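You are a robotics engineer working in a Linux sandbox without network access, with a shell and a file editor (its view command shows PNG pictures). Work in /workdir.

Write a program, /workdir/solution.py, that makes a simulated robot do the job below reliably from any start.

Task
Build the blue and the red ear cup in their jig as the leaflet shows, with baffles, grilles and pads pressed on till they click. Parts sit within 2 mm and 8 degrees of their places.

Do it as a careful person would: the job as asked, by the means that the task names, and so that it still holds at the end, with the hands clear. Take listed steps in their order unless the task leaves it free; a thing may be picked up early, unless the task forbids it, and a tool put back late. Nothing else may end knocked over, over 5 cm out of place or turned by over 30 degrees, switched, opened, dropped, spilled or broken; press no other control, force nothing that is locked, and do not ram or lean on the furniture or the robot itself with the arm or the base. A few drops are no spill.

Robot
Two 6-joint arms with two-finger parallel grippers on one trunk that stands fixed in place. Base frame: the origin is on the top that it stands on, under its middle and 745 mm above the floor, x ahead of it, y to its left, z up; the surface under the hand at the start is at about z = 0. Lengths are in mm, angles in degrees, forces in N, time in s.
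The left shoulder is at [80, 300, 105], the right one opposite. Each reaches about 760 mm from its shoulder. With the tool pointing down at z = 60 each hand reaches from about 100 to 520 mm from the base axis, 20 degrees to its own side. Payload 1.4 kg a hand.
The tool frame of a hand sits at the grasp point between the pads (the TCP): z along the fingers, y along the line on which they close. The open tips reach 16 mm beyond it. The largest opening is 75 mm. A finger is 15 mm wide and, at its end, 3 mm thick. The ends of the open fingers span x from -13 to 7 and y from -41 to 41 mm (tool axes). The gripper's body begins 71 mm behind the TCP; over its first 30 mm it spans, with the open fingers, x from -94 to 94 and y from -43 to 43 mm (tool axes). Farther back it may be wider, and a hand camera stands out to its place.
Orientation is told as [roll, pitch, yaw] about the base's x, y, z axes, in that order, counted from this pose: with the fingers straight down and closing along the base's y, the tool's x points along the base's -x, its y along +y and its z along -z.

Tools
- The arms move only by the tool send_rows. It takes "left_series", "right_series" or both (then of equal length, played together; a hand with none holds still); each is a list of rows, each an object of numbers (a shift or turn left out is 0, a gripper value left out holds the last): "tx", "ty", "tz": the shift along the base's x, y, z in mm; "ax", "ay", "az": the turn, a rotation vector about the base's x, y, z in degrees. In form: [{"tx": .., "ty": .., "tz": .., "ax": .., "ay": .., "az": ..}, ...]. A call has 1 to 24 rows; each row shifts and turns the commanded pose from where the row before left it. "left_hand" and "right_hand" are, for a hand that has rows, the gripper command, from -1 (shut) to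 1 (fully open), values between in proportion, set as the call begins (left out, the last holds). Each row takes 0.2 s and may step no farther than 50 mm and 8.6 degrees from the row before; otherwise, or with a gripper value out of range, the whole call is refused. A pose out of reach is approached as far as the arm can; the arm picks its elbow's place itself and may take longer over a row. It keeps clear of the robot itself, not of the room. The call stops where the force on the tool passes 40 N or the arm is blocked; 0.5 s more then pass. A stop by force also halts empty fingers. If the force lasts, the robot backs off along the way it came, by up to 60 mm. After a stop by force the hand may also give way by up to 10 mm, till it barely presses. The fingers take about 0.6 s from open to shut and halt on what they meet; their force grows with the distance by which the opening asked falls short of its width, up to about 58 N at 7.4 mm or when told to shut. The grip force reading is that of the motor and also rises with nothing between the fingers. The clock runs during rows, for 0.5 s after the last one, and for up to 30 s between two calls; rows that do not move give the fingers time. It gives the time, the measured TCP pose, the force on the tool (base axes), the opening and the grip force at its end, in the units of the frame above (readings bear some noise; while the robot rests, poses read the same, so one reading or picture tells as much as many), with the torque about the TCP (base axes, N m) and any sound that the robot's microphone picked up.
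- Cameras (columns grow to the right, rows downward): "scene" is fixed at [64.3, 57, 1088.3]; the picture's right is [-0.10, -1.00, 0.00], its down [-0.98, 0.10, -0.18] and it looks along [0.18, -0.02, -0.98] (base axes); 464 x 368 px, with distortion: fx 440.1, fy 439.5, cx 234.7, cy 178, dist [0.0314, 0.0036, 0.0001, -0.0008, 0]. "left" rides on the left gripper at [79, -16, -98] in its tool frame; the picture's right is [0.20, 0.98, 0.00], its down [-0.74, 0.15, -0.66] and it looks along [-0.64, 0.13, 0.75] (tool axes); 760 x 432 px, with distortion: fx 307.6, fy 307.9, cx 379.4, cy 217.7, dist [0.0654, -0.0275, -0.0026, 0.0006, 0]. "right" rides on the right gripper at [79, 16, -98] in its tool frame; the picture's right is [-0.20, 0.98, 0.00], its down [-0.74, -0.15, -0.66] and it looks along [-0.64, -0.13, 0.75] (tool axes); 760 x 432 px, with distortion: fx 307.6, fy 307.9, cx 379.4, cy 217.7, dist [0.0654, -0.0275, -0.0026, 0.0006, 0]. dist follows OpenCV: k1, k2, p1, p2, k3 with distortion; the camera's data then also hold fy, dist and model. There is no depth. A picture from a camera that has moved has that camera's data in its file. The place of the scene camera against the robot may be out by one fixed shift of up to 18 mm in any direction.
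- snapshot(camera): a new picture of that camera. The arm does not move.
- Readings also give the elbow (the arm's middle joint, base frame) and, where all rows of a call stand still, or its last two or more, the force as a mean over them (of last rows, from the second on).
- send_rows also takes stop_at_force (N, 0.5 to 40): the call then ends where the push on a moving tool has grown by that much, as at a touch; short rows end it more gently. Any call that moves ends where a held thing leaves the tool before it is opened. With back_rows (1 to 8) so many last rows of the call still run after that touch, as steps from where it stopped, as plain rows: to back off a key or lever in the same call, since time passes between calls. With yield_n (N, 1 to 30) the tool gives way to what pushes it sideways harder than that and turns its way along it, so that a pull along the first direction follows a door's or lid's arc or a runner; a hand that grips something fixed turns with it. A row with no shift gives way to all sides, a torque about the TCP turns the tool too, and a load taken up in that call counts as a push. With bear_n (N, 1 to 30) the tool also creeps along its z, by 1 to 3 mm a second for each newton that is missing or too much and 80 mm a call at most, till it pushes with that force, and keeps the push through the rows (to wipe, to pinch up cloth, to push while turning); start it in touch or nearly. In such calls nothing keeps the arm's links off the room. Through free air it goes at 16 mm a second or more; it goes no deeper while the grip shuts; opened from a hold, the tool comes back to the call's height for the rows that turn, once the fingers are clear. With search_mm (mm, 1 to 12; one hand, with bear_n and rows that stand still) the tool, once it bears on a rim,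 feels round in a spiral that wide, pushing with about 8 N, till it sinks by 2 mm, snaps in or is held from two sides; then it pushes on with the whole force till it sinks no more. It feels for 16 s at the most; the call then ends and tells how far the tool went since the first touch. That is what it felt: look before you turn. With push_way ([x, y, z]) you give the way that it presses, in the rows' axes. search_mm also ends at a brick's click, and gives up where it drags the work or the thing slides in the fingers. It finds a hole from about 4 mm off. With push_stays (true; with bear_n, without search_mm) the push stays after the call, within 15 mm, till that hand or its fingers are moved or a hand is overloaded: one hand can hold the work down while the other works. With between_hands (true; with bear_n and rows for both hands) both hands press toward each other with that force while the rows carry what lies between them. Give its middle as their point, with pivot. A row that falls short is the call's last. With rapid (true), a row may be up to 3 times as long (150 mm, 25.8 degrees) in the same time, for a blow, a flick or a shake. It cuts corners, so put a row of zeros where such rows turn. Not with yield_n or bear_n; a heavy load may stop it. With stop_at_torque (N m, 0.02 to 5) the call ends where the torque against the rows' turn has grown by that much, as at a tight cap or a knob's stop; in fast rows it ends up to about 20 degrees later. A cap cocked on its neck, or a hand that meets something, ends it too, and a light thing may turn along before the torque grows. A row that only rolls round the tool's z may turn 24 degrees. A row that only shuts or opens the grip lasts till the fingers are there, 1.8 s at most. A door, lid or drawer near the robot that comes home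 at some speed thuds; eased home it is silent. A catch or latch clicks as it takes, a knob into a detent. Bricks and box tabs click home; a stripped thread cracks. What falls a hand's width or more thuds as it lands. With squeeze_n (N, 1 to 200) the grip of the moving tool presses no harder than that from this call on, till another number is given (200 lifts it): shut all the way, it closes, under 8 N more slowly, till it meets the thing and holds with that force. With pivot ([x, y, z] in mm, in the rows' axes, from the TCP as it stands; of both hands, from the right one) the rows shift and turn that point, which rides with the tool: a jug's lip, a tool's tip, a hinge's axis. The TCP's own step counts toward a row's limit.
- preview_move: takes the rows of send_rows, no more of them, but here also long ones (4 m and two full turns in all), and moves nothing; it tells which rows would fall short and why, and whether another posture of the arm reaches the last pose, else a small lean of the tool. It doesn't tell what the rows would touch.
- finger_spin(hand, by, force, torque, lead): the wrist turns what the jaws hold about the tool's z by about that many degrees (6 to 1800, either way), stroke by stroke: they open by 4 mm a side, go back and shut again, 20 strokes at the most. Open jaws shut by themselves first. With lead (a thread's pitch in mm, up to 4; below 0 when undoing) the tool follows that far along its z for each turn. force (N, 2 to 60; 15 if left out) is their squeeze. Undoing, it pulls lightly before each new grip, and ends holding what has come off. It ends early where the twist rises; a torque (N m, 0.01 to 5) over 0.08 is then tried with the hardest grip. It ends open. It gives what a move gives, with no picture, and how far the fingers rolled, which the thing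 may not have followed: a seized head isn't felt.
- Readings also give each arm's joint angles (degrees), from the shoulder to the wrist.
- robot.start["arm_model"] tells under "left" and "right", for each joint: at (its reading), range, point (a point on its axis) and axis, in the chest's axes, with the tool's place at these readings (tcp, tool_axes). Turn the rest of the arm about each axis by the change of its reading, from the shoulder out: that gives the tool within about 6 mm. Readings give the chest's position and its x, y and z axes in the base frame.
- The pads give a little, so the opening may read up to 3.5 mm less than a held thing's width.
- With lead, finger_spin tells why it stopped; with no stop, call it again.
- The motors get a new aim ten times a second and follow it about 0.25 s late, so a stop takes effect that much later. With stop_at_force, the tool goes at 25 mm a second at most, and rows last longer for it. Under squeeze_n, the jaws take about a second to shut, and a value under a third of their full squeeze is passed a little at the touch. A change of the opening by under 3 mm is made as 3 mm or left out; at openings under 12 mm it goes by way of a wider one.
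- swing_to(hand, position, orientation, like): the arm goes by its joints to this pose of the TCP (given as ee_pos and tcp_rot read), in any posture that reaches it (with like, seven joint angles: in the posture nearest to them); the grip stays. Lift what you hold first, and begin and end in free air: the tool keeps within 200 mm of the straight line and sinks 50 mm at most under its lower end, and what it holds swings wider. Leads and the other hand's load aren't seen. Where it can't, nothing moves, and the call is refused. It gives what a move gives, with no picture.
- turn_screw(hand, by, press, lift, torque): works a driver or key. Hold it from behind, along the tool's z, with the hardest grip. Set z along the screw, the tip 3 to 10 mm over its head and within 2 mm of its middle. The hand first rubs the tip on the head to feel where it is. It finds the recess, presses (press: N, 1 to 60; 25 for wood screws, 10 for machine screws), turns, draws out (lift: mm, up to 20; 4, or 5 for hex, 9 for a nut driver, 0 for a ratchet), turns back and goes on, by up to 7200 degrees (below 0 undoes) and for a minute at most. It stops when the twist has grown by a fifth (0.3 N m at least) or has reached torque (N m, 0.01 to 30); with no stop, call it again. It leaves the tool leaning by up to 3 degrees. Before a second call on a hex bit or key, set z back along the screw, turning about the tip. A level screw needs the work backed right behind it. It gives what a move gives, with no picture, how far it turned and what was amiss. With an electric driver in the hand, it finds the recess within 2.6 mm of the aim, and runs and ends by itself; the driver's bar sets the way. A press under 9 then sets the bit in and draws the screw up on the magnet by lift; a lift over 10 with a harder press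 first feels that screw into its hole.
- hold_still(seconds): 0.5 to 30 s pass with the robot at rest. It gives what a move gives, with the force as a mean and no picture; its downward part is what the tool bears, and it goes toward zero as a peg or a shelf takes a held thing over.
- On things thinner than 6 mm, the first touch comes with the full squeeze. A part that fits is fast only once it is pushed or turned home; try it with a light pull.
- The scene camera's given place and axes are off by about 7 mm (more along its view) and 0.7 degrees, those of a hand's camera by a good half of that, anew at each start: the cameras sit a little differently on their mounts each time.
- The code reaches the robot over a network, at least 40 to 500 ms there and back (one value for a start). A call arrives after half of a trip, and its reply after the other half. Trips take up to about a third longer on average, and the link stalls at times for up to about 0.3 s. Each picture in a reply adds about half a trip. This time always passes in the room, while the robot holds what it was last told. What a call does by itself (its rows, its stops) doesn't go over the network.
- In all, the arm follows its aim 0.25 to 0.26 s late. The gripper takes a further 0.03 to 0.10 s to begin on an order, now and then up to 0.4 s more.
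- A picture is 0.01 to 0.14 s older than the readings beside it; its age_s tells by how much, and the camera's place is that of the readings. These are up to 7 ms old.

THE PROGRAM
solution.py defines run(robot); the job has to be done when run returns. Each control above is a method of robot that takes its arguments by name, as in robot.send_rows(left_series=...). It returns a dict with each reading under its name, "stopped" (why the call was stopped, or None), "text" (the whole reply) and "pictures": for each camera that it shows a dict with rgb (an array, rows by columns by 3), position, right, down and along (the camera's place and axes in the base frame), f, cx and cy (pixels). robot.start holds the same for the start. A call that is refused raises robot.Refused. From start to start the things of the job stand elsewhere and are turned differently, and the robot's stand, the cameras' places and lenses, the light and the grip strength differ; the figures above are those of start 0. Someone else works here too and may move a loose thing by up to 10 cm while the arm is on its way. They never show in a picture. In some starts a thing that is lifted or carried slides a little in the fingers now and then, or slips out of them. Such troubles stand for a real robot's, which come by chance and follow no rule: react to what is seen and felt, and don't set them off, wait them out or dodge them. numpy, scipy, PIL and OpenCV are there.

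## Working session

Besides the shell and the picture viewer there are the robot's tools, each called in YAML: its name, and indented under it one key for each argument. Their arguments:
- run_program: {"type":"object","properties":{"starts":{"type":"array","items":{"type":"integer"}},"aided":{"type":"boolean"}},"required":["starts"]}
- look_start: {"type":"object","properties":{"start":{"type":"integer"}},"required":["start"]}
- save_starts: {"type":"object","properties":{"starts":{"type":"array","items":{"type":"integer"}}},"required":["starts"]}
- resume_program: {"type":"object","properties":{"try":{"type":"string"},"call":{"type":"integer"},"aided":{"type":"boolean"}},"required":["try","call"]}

Start 0 reads:
time_s: 0.0
left_ee_pos: [397.3, 293.9, 105.3]
left_tcp_rot: [-0.7, 0.7, 0.1]
left_contact_force: [-0.7, -0.3, 0.1]
left_moment: [0.04, -0.05, 0.03]
left_finger_gap: 74.9
left_grip_force: 0.0
left_joint angles: [0.6, 25.1, 0.0, 78.4, 77.2, 89.3, 0.7]
left_elbow: [192.1, 298.8, 344.0]
right_ee_pos: [397.1, -295.2, 122.6]
right_tcp_rot: [0.5, 1.3, -0.2]
right_contact_force: [0.2, 0.2, -0.2]
right_moment: [0.02, 0.0, -0.01]
right_finger_gap: 74.9
right_grip_force: 0.0
right_joint angles: [0.5, 25.8, 0.0, 73.7, 81.8, 89.5, 0.7]
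right_elbow: [195.1, -299.0, 343.0]
chest position: [-0.2, 0.1, 105.0]
chest axes: [[1.0, 0.0, 0.0], [0.0, 1.0, 0.0], [0.0, 0.0, 1.0]]
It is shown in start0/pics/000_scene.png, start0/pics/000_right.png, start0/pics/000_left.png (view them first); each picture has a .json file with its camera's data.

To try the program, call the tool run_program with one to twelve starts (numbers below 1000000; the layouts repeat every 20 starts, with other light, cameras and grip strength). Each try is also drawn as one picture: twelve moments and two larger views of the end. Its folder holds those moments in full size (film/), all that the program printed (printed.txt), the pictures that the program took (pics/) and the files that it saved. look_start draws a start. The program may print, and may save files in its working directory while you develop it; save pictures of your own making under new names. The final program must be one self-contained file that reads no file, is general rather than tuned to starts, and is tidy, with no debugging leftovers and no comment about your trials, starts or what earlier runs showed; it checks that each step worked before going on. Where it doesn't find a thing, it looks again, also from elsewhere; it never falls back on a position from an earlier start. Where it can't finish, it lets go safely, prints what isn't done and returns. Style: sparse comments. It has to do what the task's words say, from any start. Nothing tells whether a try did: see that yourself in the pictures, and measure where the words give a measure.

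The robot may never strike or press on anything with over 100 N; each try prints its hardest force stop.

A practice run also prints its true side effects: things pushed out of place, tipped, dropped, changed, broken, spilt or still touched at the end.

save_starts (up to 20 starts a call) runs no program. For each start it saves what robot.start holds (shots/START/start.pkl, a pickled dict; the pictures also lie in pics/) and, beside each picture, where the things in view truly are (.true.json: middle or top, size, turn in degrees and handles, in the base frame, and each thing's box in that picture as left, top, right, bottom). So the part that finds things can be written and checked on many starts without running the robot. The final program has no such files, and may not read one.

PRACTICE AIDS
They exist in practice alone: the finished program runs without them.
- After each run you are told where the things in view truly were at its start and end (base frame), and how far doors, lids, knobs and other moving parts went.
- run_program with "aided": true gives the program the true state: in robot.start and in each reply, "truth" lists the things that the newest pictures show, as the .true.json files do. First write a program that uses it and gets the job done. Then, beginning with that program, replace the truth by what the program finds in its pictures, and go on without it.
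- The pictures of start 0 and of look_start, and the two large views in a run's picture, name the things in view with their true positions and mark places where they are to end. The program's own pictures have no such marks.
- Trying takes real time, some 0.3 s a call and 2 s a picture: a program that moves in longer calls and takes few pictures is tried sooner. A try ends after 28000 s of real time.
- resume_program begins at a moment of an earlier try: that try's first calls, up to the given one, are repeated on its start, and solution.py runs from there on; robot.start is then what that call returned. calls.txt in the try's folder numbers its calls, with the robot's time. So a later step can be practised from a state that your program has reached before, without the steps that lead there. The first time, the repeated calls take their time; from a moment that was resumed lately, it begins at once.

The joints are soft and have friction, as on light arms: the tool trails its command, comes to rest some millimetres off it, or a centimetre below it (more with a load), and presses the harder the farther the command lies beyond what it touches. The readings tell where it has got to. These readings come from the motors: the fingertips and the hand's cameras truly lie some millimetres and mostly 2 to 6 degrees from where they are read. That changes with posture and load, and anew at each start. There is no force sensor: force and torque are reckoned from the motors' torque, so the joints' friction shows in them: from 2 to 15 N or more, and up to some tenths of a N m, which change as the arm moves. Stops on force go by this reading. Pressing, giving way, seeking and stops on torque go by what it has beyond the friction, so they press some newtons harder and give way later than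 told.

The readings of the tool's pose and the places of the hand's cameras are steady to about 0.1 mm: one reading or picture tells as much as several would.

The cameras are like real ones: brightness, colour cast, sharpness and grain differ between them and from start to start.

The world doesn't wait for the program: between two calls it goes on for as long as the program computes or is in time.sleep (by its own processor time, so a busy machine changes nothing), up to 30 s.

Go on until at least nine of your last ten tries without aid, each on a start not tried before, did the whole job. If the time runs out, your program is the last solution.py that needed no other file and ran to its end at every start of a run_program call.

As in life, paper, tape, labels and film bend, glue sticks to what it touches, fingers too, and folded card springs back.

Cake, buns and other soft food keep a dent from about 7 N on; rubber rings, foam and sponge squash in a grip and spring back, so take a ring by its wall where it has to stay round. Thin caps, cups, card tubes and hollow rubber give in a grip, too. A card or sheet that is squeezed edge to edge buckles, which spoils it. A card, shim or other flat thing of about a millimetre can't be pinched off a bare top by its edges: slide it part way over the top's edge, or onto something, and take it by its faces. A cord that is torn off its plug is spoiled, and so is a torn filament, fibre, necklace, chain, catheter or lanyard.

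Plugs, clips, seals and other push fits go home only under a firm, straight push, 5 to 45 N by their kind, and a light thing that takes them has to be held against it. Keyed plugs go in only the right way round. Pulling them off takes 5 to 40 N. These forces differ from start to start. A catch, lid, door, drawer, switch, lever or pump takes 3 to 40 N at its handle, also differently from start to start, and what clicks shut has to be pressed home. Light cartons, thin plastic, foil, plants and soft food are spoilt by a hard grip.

```bash
cd /workdir; ls -laR . | head -50; cat start0/pics/*.json; nproc; free -g; python3 -c "import cv2, scipy, numpy; print(cv2.__version__, scipy.__version__, numpy.__version__)"; pip list 2>/dev/null
```

```text
.:
total 16
drwxr-xr-x  4 agent agent 4096 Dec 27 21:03 .
drwxr-xr-x 22 root  root  4096 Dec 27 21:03 ..
drwxr-xr-x  2 agent agent 4096 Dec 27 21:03 pics
drwxr-xr-x  3 agent agent 4096 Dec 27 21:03 start0

./pics:
total 8
drwxr-xr-x 2 agent agent 4096 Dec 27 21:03 .
drwxr-xr-x 4 agent agent 4096 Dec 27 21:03 ..

./start0:
total 12
drwxr-xr-x 3 agent agent 4096 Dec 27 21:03 .
drwxr-xr-x 4 agent agent 4096 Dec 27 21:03 ..
drwxr-xr-x 2 agent agent 4096 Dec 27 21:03 pics

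./start0/pics:
total 1108
drwxr-xr-x 2 agent agent   4096 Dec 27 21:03 .
drwxr-xr-x 3 agent agent   4096 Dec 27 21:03 ..
-rw-r--r-- 1 agent agent    274 Jan  1  1970 000_left.json
-rw-r--r-- 1 agent agent 431577 Jan  1  1970 000_left.png
-rw-r--r-- 1 agent agent    273 Jan  1  1970 000_right.json
-rw-r--r-- 1 agent agent 402251 Jan  1  1970 000_right.png
-rw-r--r-- 1 agent agent    272 Jan  1  1970 000_scene.json
-rw-r--r-- 1 agent agent 271370 Jan  1  1970 000_scene.png
{"position": [319.2, 278.6, 205.0], "right": [-0.2053, 0.9787, -0.0078], "down": [0.7452, 0.1615, 0.6469], "along": [0.6344, 0.1271, -0.7625], "f": 307.6, "cx": 379.4, "cy": 217.7, "fy": 307.9, "dist": [0.0654, -0.0275, -0.0026, 0.0006, 0], "model": "radial", "age_s": 0.04}{"position": [320.5, -279.3, 222.1], "right": [0.2063, 0.9784, 0.0047], "down": [0.7512, -0.1615, 0.64], "along": [0.627, -0.1284, -0.7684], "f": 307.6, "cx": 379.4, "cy": 217.7, "fy": 307.9, "dist": [0.0654, -0.0275, -0.0026, 0.0006, 0], "model": "radial", "age_s": 0.033}{"position": [64.3, 57.0, 1088.3], "right": [-0.0975, -0.9952, 0.0], "down": [-0.9797, 0.096, -0.1761], "along": [0.1753, -0.0172, -0.9844], "f": 440.1, "cx": 234.7, "cy": 178.0, "fy": 439.5, "dist": [0.0314, 0.0036, 0.0001, -0.0008, 0], "model": "radial", "age_s": 0.102}2
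               total        used        free      shared  buff/cache   available
Mem:               3           0           3           0           0           3
Swap:              0           0           0
4.12.0 1.16.1 2.3.5
```

View /workdir/start0/pics/000_scene.png

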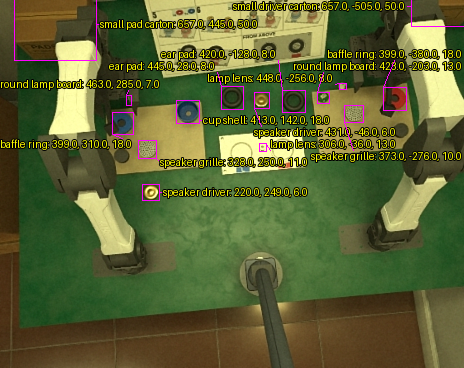

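View /workdir/start0/pics/000_left.png

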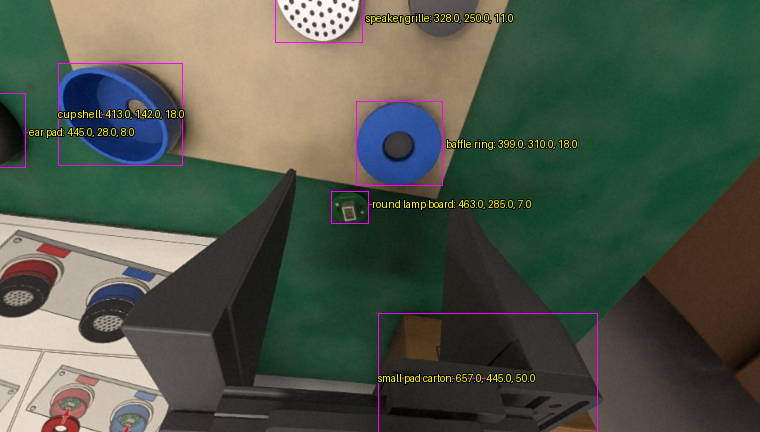

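View /workdir/start0/pics/000_right.png

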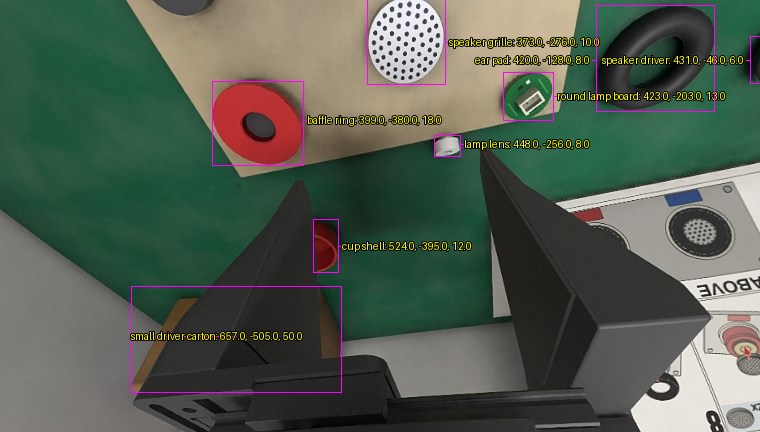

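save_starts:
  starts: [0,1,2,3,4,5,6,7,8,9,10,11,12,13,14,15,16,17,18,19]

```text
shots/0: start.pkl, pics/000_scene.true.json, pics/000_right.true.json, pics/000_left.true.json
shots/1: start.pkl, pics/000_scene.true.json, pics/000_right.true.json, pics/000_left.true.json
shots/2: start.pkl, pics/000_scene.true.json, pics/000_right.true.json, pics/000_left.true.json
shots/3: start.pkl, pics/000_scene.true.json, pics/000_right.true.json, pics/000_left.true.json
shots/4: start.pkl, pics/000_scene.true.json, pics/000_right.true.json, pics/000_left.true.json
shots/5: start.pkl, pics/000_scene.true.json, pics/000_right.true.json, pics/000_left.true.json
shots/6: start.pkl, pics/000_scene.true.json, pics/000_right.true.json, pics/000_left.true.json
shots/7: start.pkl, pics/000_scene.true.json, pics/000_right.true.json, pics/000_left.true.json
shots/8: start.pkl, pics/000_scene.true.json, pics/000_right.true.json, pics/000_left.true.json
shots/9: start.pkl, pics/000_scene.true.json, pics/000_right.true.json, pics/000_left.true.json
shots/10: start.pkl, pics/000_scene.true.json, pics/000_right.true.json, pics/000_left.true.json
shots/11: start.pkl, pics/000_scene.true.json, pics/000_right.true.json, pics/000_left.true.json
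shots/12: start.pkl, pics/000_scene.true.json, pics/000_right.true.json, pics/000_left.true.json
shots/13: start.pkl, pics/000_scene.true.json, pics/000_right.true.json, pics/000_left.true.json
shots/14: start.pkl, pics/000_scene.true.json, pics/000_right.true.json, pics/000_left.true.json
shots/15: start.pkl, pics/000_scene.true.json, pics/000_right.true.json, pics/000_left.true.json
shots/16: start.pkl, pics/000_scene.true.json, pics/000_right.true.json, pics/000_left.true.json
shots/17: start.pkl, pics/000_scene.true.json, pics/000_right.true.json, pics/000_left.true.json
shots/18: start.pkl, pics/000_scene.true.json, pics/000_right.true.json, pics/000_left.true.json
shots/19: start.pkl, pics/000_scene.true.json, pics/000_right.true.json, pics/000_left.true.json
```

look_start:
  start: 1

```text
time_s: 0.0
left_ee_pos: [397.2, 294.3, 104.5]
left_tcp_rot: [-0.6, 0.8, 0.3]
left_contact_force: [0.1, 0.2, 0.6]
left_moment: [0.01, 0.01, 0.02]
left_finger_gap: 75.1
left_grip_force: 0.0
left_joint angles: [0.6, 25.2, 0.0, 78.5, 77.1, 89.4, 0.8]
left_elbow: [192.1, 298.9, 343.8]
right_ee_pos: [397.9, -294.6, 122.1]
right_tcp_rot: [0.6, 1.1, -0.1]
right_contact_force: [0.2, 0.2, -0.6]
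right_moment: [0.03, -0.05, 0.0]
right_finger_gap: 75.1
right_grip_force: 0.0
right_joint angles: [0.5, 25.8, 0.0, 73.7, 81.6, 89.4, 0.7]
right_elbow: [195.0, -299.2, 343.0]
chest position: [-0.0, 0.2, 105.0]
chest axes: [[1.0, 0.0, 0.0], [0.0, 1.0, 0.0], [0.0, 0.0, 1.0]]
pictures: runs/002_start1/pics/000_scene.png, runs/002_start1/pics/000_right.png, runs/002_start1/pics/000_left.png
```

```bash
cd /workdir; ls shots/0 shots/0/pics; for c in scene left right; do cat shots/0/pics/000_$c.true.json; echo; done; python3 -c "
import pickle
d=pickle.load(open('shots/0/start.pkl','rb'))
for k,v in d.items():
    if k!='pictures': print(k, repr(v))
for k,v in d['pictures'].items(): print(k,{a:(b if a!='rgb' else b.shape) for a,b in v.items()})
"
```

```text
shots/0:
pics
start.pkl

shots/0/pics:
000_left.json
000_left.png
000_left.true.json
000_right.json
000_right.png
000_right.true.json
000_scene.json
000_scene.png
000_scene.true.json
{"time_s": 0.0, "things": [{"name": "cup shell", "centre": [413.0, 142.0, 18.0], "size": [56.0, 56.0, 24.0], "yaw": -28.0, "tilt": 0, "foot_top_z": [6.0, 30.0], "box": [176, 100, 199, 123]}, {"name": "lamp lens", "centre": [306.0, -36.0, 13.0], "size": [18.0, 18.0, 11.0], "yaw": -8.0, "tilt": 0, "foot_top_z": [8.0, 19.0], "box": [259, 143, 266, 151]}, {"name": "round lamp board", "centre": [463.0, 285.0, 7.0], "size": [30.0, 30.0, 14.0], "yaw": 18.0, "tilt": 0, "foot_top_z": [0.0, 14.0], "box": [126, 95, 131, 105]}, {"name": "speaker driver", "centre": [220.0, 249.0, 6.0], "size": [40.0, 40.0, 12.0], "yaw": 97.0, "tilt": 0, "foot_top_z": [0.0, 12.0], "box": [142, 184, 159, 200]}, {"name": "cup shell", "centre": [524.0, -395.0, 12.0], "size": [56.0, 56.0, 24.0], "yaw": 29.0, "tilt": 0, "foot_top_z": [0.0, 24.0]}, {"name": "lamp lens", "centre":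 [448.0, -256.0, 8.0], "size": [18.0, 18.0, 11.0], "yaw": 19.0, "tilt": 43, "foot_top_z": [-4.0, 19.0], "box": [339, 83, 346, 89]}, {"name": "round lamp board", "centre": [423.0, -203.0, 13.0], "size": [30.0, 30.0, 14.0], "yaw": -57.0, "tilt": 0, "foot_top_z": [6.0, 20.0], "box": [317, 92, 329, 103]}, {"name": "speaker driver", "centre": [431.0, -46.0, 6.0], "size": [40.0, 40.0, 12.0], "yaw": -120.0, "tilt": 0, "foot_top_z": [0.0, 12.0], "box": [254, 92, 269, 108]}, {"name": "baffle ring", "centre": [399.0, 310.0, 18.0], "size": [56.0, 56.0, 8.0], "yaw": -90.0, "tilt": 0, "foot_top_z": [14.0, 22.0], "box": [112, 112, 133, 134]}, {"name": "speaker grille", "centre": [328.0, 250.0, 11.0], "size": [45.0, 45.0, 8.0], "yaw": -102.0, "tilt": 4, "foot_top_z": [6.0, 17.0], "box": [138, 140, 156, 158]}, {"name": "ear pad", "centre": [445.0, 28.0, 8.0], "size": [58.0, 58.0, 17.0], "yaw": -92.0, "tilt": 0, "foot_top_z": [0.0, 17.0], "box": [221, 86, 243, 109]}, {"name": "baffle ring", "centre": [399.0, -380.0, 18.0], "size": [56.0, 56.0, 8.0], "yaw": -90.0, "tilt": 0, "foot_top_z": [14.0, 22.0], "box": [383, 87, 406, 110]}, {"name": "speaker grille", "centre": [373.0, -276.0, 10.0], "size": [45.0, 45.0, 8.0], "yaw": -75.0, "tilt": 0, "foot_top_z": [6.0, 14.0], "box": [344, 105, 363, 122]}, {"name": "ear pad", "centre": [420.0, -128.0, 8.0], "size": [58.0, 58.0, 17.0], "yaw": 64.0, "tilt": 0, "foot_top_z": [0.0, 17.0], "box": [282, 90, 305, 112]}, {"name": "small pad carton", "centre": [657.0, 445.0, 50.0], "size": [180.0, 130.0, 100.0], "yaw": -92.0, "tilt": 0, "foot_top_z": [0.0, 100.0], "box": [14, -11, 96, 60]}, {"name": "small driver carton", "centre": [657.0, -505.0, 50.0], "size": [180.0, 130.0, 100.0], "yaw": -95.0, "tilt": 0, "foot_top_z": [0.0, 100.0], "box": [411, -16, 475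, 26]}]}
{"time_s": 0.0, "things": [{"name": "cup shell", "centre": [413.0, 142.0, 18.0], "size": [56.0, 56.0, 24.0], "yaw": -28.0, "tilt": 0, "foot_top_z": [6.0, 30.0], "box": [58, 63, 182, 165]}, {"name": "lamp lens", "centre": [306.0, -36.0, 13.0], "size": [18.0, 18.0, 11.0], "yaw": -8.0, "tilt": 0, "foot_top_z": [8.0, 19.0]}, {"name": "round lamp board", "centre": [463.0, 285.0, 7.0], "size": [30.0, 30.0, 14.0], "yaw": 18.0, "tilt": 0, "foot_top_z": [0.0, 14.0], "box": [331, 191, 368, 223]}, {"name": "speaker driver", "centre": [220.0, 249.0, 6.0], "size": [40.0, 40.0, 12.0], "yaw": 97.0, "tilt": 0, "foot_top_z": [0.0, 12.0]}, {"name": "cup shell", "centre": [524.0, -395.0, 12.0], "size": [56.0, 56.0, 24.0], "yaw": 29.0, "tilt": 0, "foot_top_z": [0.0, 24.0]}, {"name": "lamp lens", "centre": [448.0, -256.0, 8.0], "size": [18.0, 18.0, 11.0], "yaw": 19.0, "tilt": 43, "foot_top_z": [-4.0, 19.0]}, {"name": "round lamp board", "centre": [423.0, -203.0, 13.0], "size": [30.0, 30.0, 14.0], "yaw": -57.0, "tilt": 0, "foot_top_z": [6.0, 20.0]}, {"name": "speaker driver", "centre": [431.0, -46.0, 6.0], "size": [40.0, 40.0, 12.0], "yaw": -120.0, "tilt": 0, "foot_top_z": [0.0, 12.0]}, {"name": "baffle ring", "centre": [399.0, 310.0, 18.0], "size": [56.0, 56.0, 8.0], "yaw": -90.0, "tilt": 0, "foot_top_z": [14.0, 22.0], "box": [356, 101, 442, 185]}, {"name": "speaker grille", "centre": [328.0, 250.0, 11.0], "size": [45.0, 45.0, 8.0], "yaw": -102.0, "tilt": 4, "foot_top_z": [6.0, 17.0], "box": [275, -5, 362, 42]}, {"name": "ear pad", "centre": [445.0, 28.0, 8.0], "size": [58.0, 58.0, 17.0], "yaw": -92.0, "tilt": 0, "foot_top_z": [0.0, 17.0], "box": [-10, 93, 25, 167]}, {"name": "baffle ring", "centre": [399.0, -380.0, 18.0], "size": [56.0, 56.0, 8.0], "yaw": -90.0, "tilt": 0, "foot_top_z":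 [14.0, 22.0]}, {"name": "speaker grille", "centre": [373.0, -276.0, 10.0], "size": [45.0, 45.0, 8.0], "yaw": -75.0, "tilt": 0, "foot_top_z": [6.0, 14.0]}, {"name": "ear pad", "centre": [420.0, -128.0, 8.0], "size": [58.0, 58.0, 17.0], "yaw": 64.0, "tilt": 0, "foot_top_z": [0.0, 17.0]}, {"name": "small pad carton", "centre": [657.0, 445.0, 50.0], "size": [180.0, 130.0, 100.0], "yaw": -92.0, "tilt": 0, "foot_top_z": [0.0, 100.0], "box": [378, 313, 597, 440]}, {"name": "small driver carton", "centre": [657.0, -505.0, 50.0], "size": [180.0, 130.0, 100.0], "yaw": -95.0, "tilt": 0, "foot_top_z": [0.0, 100.0]}]}
{"time_s": 0.0, "things": [{"name": "cup shell", "centre": [413.0, 142.0, 18.0], "size": [56.0, 56.0, 24.0], "yaw": -28.0, "tilt": 0, "foot_top_z": [6.0, 30.0]}, {"name": "lamp lens", "centre": [306.0, -36.0, 13.0], "size": [18.0, 18.0, 11.0], "yaw": -8.0, "tilt": 0, "foot_top_z": [8.0, 19.0]}, {"name": "round lamp board", "centre": [463.0, 285.0, 7.0], "size": [30.0, 30.0, 14.0], "yaw": 18.0, "tilt": 0, "foot_top_z": [0.0, 14.0]}, {"name": "speaker driver", "centre": [220.0, 249.0, 6.0], "size": [40.0, 40.0, 12.0], "yaw": 97.0, "tilt": 0, "foot_top_z": [0.0, 12.0]}, {"name": "cup shell", "centre": [524.0, -395.0, 12.0], "size": [56.0, 56.0, 24.0], "yaw": 29.0, "tilt": 0, "foot_top_z": [0.0, 24.0], "box": [313, 219, 338, 272]}, {"name": "lamp lens", "centre": [448.0, -256.0, 8.0], "size": [18.0, 18.0, 11.0], "yaw": 19.0, "tilt": 43, "foot_top_z": [-4.0, 19.0], "box": [434, 135, 460, 156]}, {"name": "round lamp board", "centre": [423.0, -203.0, 13.0], "size": [30.0, 30.0, 14.0], "yaw": -57.0, "tilt": 0, "foot_top_z": [6.0, 20.0], "box": [503, 72, 553, 120]}, {"name": "speaker driver", "centre": [431.0, -46.0, 6.0], "size": [40.0, 40.0, 12.0], "yaw": -120.0, "tilt": 0, "foot_top_z":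 [0.0, 12.0], "box": [750, 36, 770, 83]}, {"name": "baffle ring", "centre": [399.0, 310.0, 18.0], "size": [56.0, 56.0, 8.0], "yaw": -90.0, "tilt": 0, "foot_top_z": [14.0, 22.0]}, {"name": "speaker grille", "centre": [328.0, 250.0, 11.0], "size": [45.0, 45.0, 8.0], "yaw": -102.0, "tilt": 4, "foot_top_z": [6.0, 17.0]}, {"name": "ear pad", "centre": [445.0, 28.0, 8.0], "size": [58.0, 58.0, 17.0], "yaw": -92.0, "tilt": 0, "foot_top_z": [0.0, 17.0]}, {"name": "baffle ring", "centre": [399.0, -380.0, 18.0], "size": [56.0, 56.0, 8.0], "yaw": -90.0, "tilt": 0, "foot_top_z": [14.0, 22.0], "box": [212, 81, 303, 165]}, {"name": "speaker grille", "centre": [373.0, -276.0, 10.0], "size": [45.0, 45.0, 8.0], "yaw": -75.0, "tilt": 0, "foot_top_z": [6.0, 14.0], "box": [367, -5, 445, 84]}, {"name": "ear pad", "centre": [420.0, -128.0, 8.0], "size": [58.0, 58.0, 17.0], "yaw": 64.0, "tilt": 0, "foot_top_z": [0.0, 17.0], "box": [596, 5, 714, 111]}, {"name": "small pad carton", "centre": [657.0, 445.0, 50.0], "size": [180.0, 130.0, 100.0], "yaw": -92.0, "tilt": 0, "foot_top_z": [0.0, 100.0]}, {"name": "small driver carton", "centre": [657.0, -505.0, 50.0], "size": [180.0, 130.0, 100.0], "yaw": -95.0, "tilt": 0, "foot_top_z": [0.0, 100.0], "box": [131, 286, 341, 392]}]}
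stopped None
text 'time_s: 0.0\nleft_ee_pos: [397.3, 293.9, 105.3]\nleft_tcp_rot: [-0.7, 0.7, 0.1]\nleft_contact_force: [-0.7, -0.3, 0.1]\nleft_moment: [0.04, -0.05, 0.03]\nleft_finger_gap: 74.9\nleft_grip_force: 0.0\nleft_joint angles: [0.6, 25.1, 0.0, 78.4, 77.2, 89.3, 0.7]\nleft_elbow: [192.1, 298.8, 344.0]\nright_ee_pos: [397.1, -295.2, 122.6]\nright_tcp_rot: [0.5, 1.3, -0.2]\nright_contact_force: [0.2, 0.2, -0.2]\nright_moment: [0.02, 0.0, -0.01]\nright_finger_gap: 74.9\nright_grip_force: 0.0\nright_joint angles: [0.5, 25.8, 0.0, 73.7, 81.8, 89.5, 0.7]\nright_elbow: [195.1, -299.0, 343.0]\nchest position: [-0.2, 0.1, 105.0]\nchest axes: [[1.0, 0.0, 0.0], [0.0, 1.0, 0.0], [0.0, 0.0, 1.0]]'
time_s 0.0
left_ee_pos [397.3, 293.9, 105.3]
left_tcp_rot [-0.7, 0.7, 0.1]
left_contact_force [-0.7, -0.3, 0.1]
left_moment [0.04, -0.05, 0.03]
left_finger_gap 74.9
left_grip_force 0.0
left_joint angles [0.6, 25.1, 0.0, 78.4, 77.2, 89.3, 0.7]
left_elbow [192.1, 298.8, 344.0]
right_ee_pos [397.1, -295.2, 122.6]
right_tcp_rot [0.5, 1.3, -0.2]
right_contact_force [0.2, 0.2, -0.2]
right_moment [0.02, 0.0, -0.01]
right_finger_gap 74.9
right_grip_force 0.0
right_joint angles [0.5, 25.8, 0.0, 73.7, 81.8, 89.5, 0.7]
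right_elbow [195.1, -299.0, 343.0]
chest position [-0.2, 0.1, 105.0]
chest axes [[1.0, 0.0, 0.0], [0.0, 1.0, 0.0], [0.0, 0.0, 1.0]]
arm_model {'left': {'at': [0.62, 25.14, 0.0, 78.35, 77.22, 89.34, 0.72], 'range': [[-148.0, 173.0], [-88.0, 118.0], [0.0, 0.0], [2.0, 175.0], [-88.0, 88.0], [2.0, 178.0], [-118.0, 118.0]], 'point': [[60.0, 300.0, -40.9], [80.0, 299.8, 0.0], [80.0, 299.8, 0.0], [192.1, 298.5, 239.0], [444.3, 295.8, 240.2], [482.9, 295.4, 165.8], [443.0, 295.4, 131.0]], 'axis': [[0.0, 0.0, -1.0], [0.0109, 0.9999, 0.0], [0.0, 0.0, 0.0], [0.0109, 0.9999, 0.0], [0.0109, 0.9999, 0.0], [0.9999, -0.0109, -0.0124], [0.0125, 0.0114, 0.9999]], 'slides': [False, False, False, False, False, False, False], 'tcp': [397.4, 293.9, 0.5], 'tool_axes': [[-0.9999, -0.0017, 0.0125], [-0.0019, 0.9999, -0.0114], [-0.0125, -0.0114, -0.9999]]}, 'right': {'at': [0.48, 25.78, 0.0, 73.67, 81.83, 89.52, 0.69], 'range': [[-148.0, 173.0], [-88.0, 118.0], [0.0, 0.0], [2.0, 175.0], [-88.0, 88.0], [2.0, 178.0], [-118.0, 118.0]], 'point': [[60.0, -300.0, -40.9], [80.0, -299.8, 0.0], [80.0, -299.8, 0.0], [194.8, -298.8, 237.8], [446.3, -296.7, 256.7], [484.2, -296.4, 181.9], [443.9, -296.5, 147.4]], 'axis': [[0.0, 0.0, 1.0], [-0.0084, 1.0, 0.0], [0.0, 0.0, 0.0], [-0.0084, 1.0, 0.0], [-0.0084, 1.0, 0.0], [-0.9997, -0.0084, 0.0223], [-0.0223, 0.0082, -0.9997]], 'slides': [False, False, False, False, False, False, False], 'tcp': [397.0, -295.2, 17.5], 'tool_axes': [[-0.9997, 0.0036, 0.0224], [0.0038, 1.0, 0.0081], [-0.0223, 0.0082, -0.9997]]}}
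scene {'position': array([  64.3,   57. , 1088.3]), 'right': array([-0.0975, -0.9952,  0.    ]), 'down': array([-0.9797,  0.096 , -0.1761]), 'along': array([ 0.1753, -0.0172, -0.9844]), 'f': 440.1, 'cx': 234.7, 'cy': 178.0, 'fy': 439.5, 'dist': array([ 0.0314,  0.0036,  0.0001, -0.0008,  0.    ]), 'model': 'radial', 'age_s': 0.102, 'rgb': (368, 464, 3)}
right {'position': array([ 320.5, -279.3,  222.1]), 'right': array([0.2063, 0.9784, 0.0047]), 'down': array([ 0.7512, -0.1615,  0.64  ]), 'along': array([ 0.627 , -0.1284, -0.7684]), 'f': 307.6, 'cx': 379.4, 'cy': 217.7, 'fy': 307.9, 'dist': array([ 0.0654, -0.0275, -0.0026,  0.0006,  0.    ]), 'model': 'radial', 'age_s': 0.033, 'rgb': (432, 760, 3)}
left {'position': array([319.2, 278.6, 205. ]), 'right': array([-0.2053,  0.9787, -0.0078]), 'down': array([0.7452, 0.1615, 0.6469]), 'along': array([ 0.6344,  0.1271, -0.7625]), 'f': 307.6, 'cx': 379.4, 'cy': 217.7, 'fy': 307.9, 'dist': array([ 0.0654, -0.0275, -0.0026,  0.0006,  0.    ]), 'model': 'radial', 'age_s': 0.04, 'rgb': (432, 760, 3)}
```

```bash
cd /workdir; python3 -c "
import cv2, numpy as np
ims=[cv2.imread(f'shots/{i}/pics/000_scene.png')[0:260] for i in range(20)]
for k in range(2):
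  r=[np.hstack(ims[k*10+j*4:k*10+j*4+4]) if j<2 else np.hstack(ims[k*10+8:k*10+10]+[ims[0]*0]*2) for j in range(3)]
  cv2.imwrite(f'/tmp/m{k}.png',np.vstack(r))
cv2.imwrite('/tmp/s0.png',cv2.resize(ims[0],None,fx=3.5,fy=3.5,interpolation=cv2.INTER_CUBIC))
"
```

```text
(no output)
```

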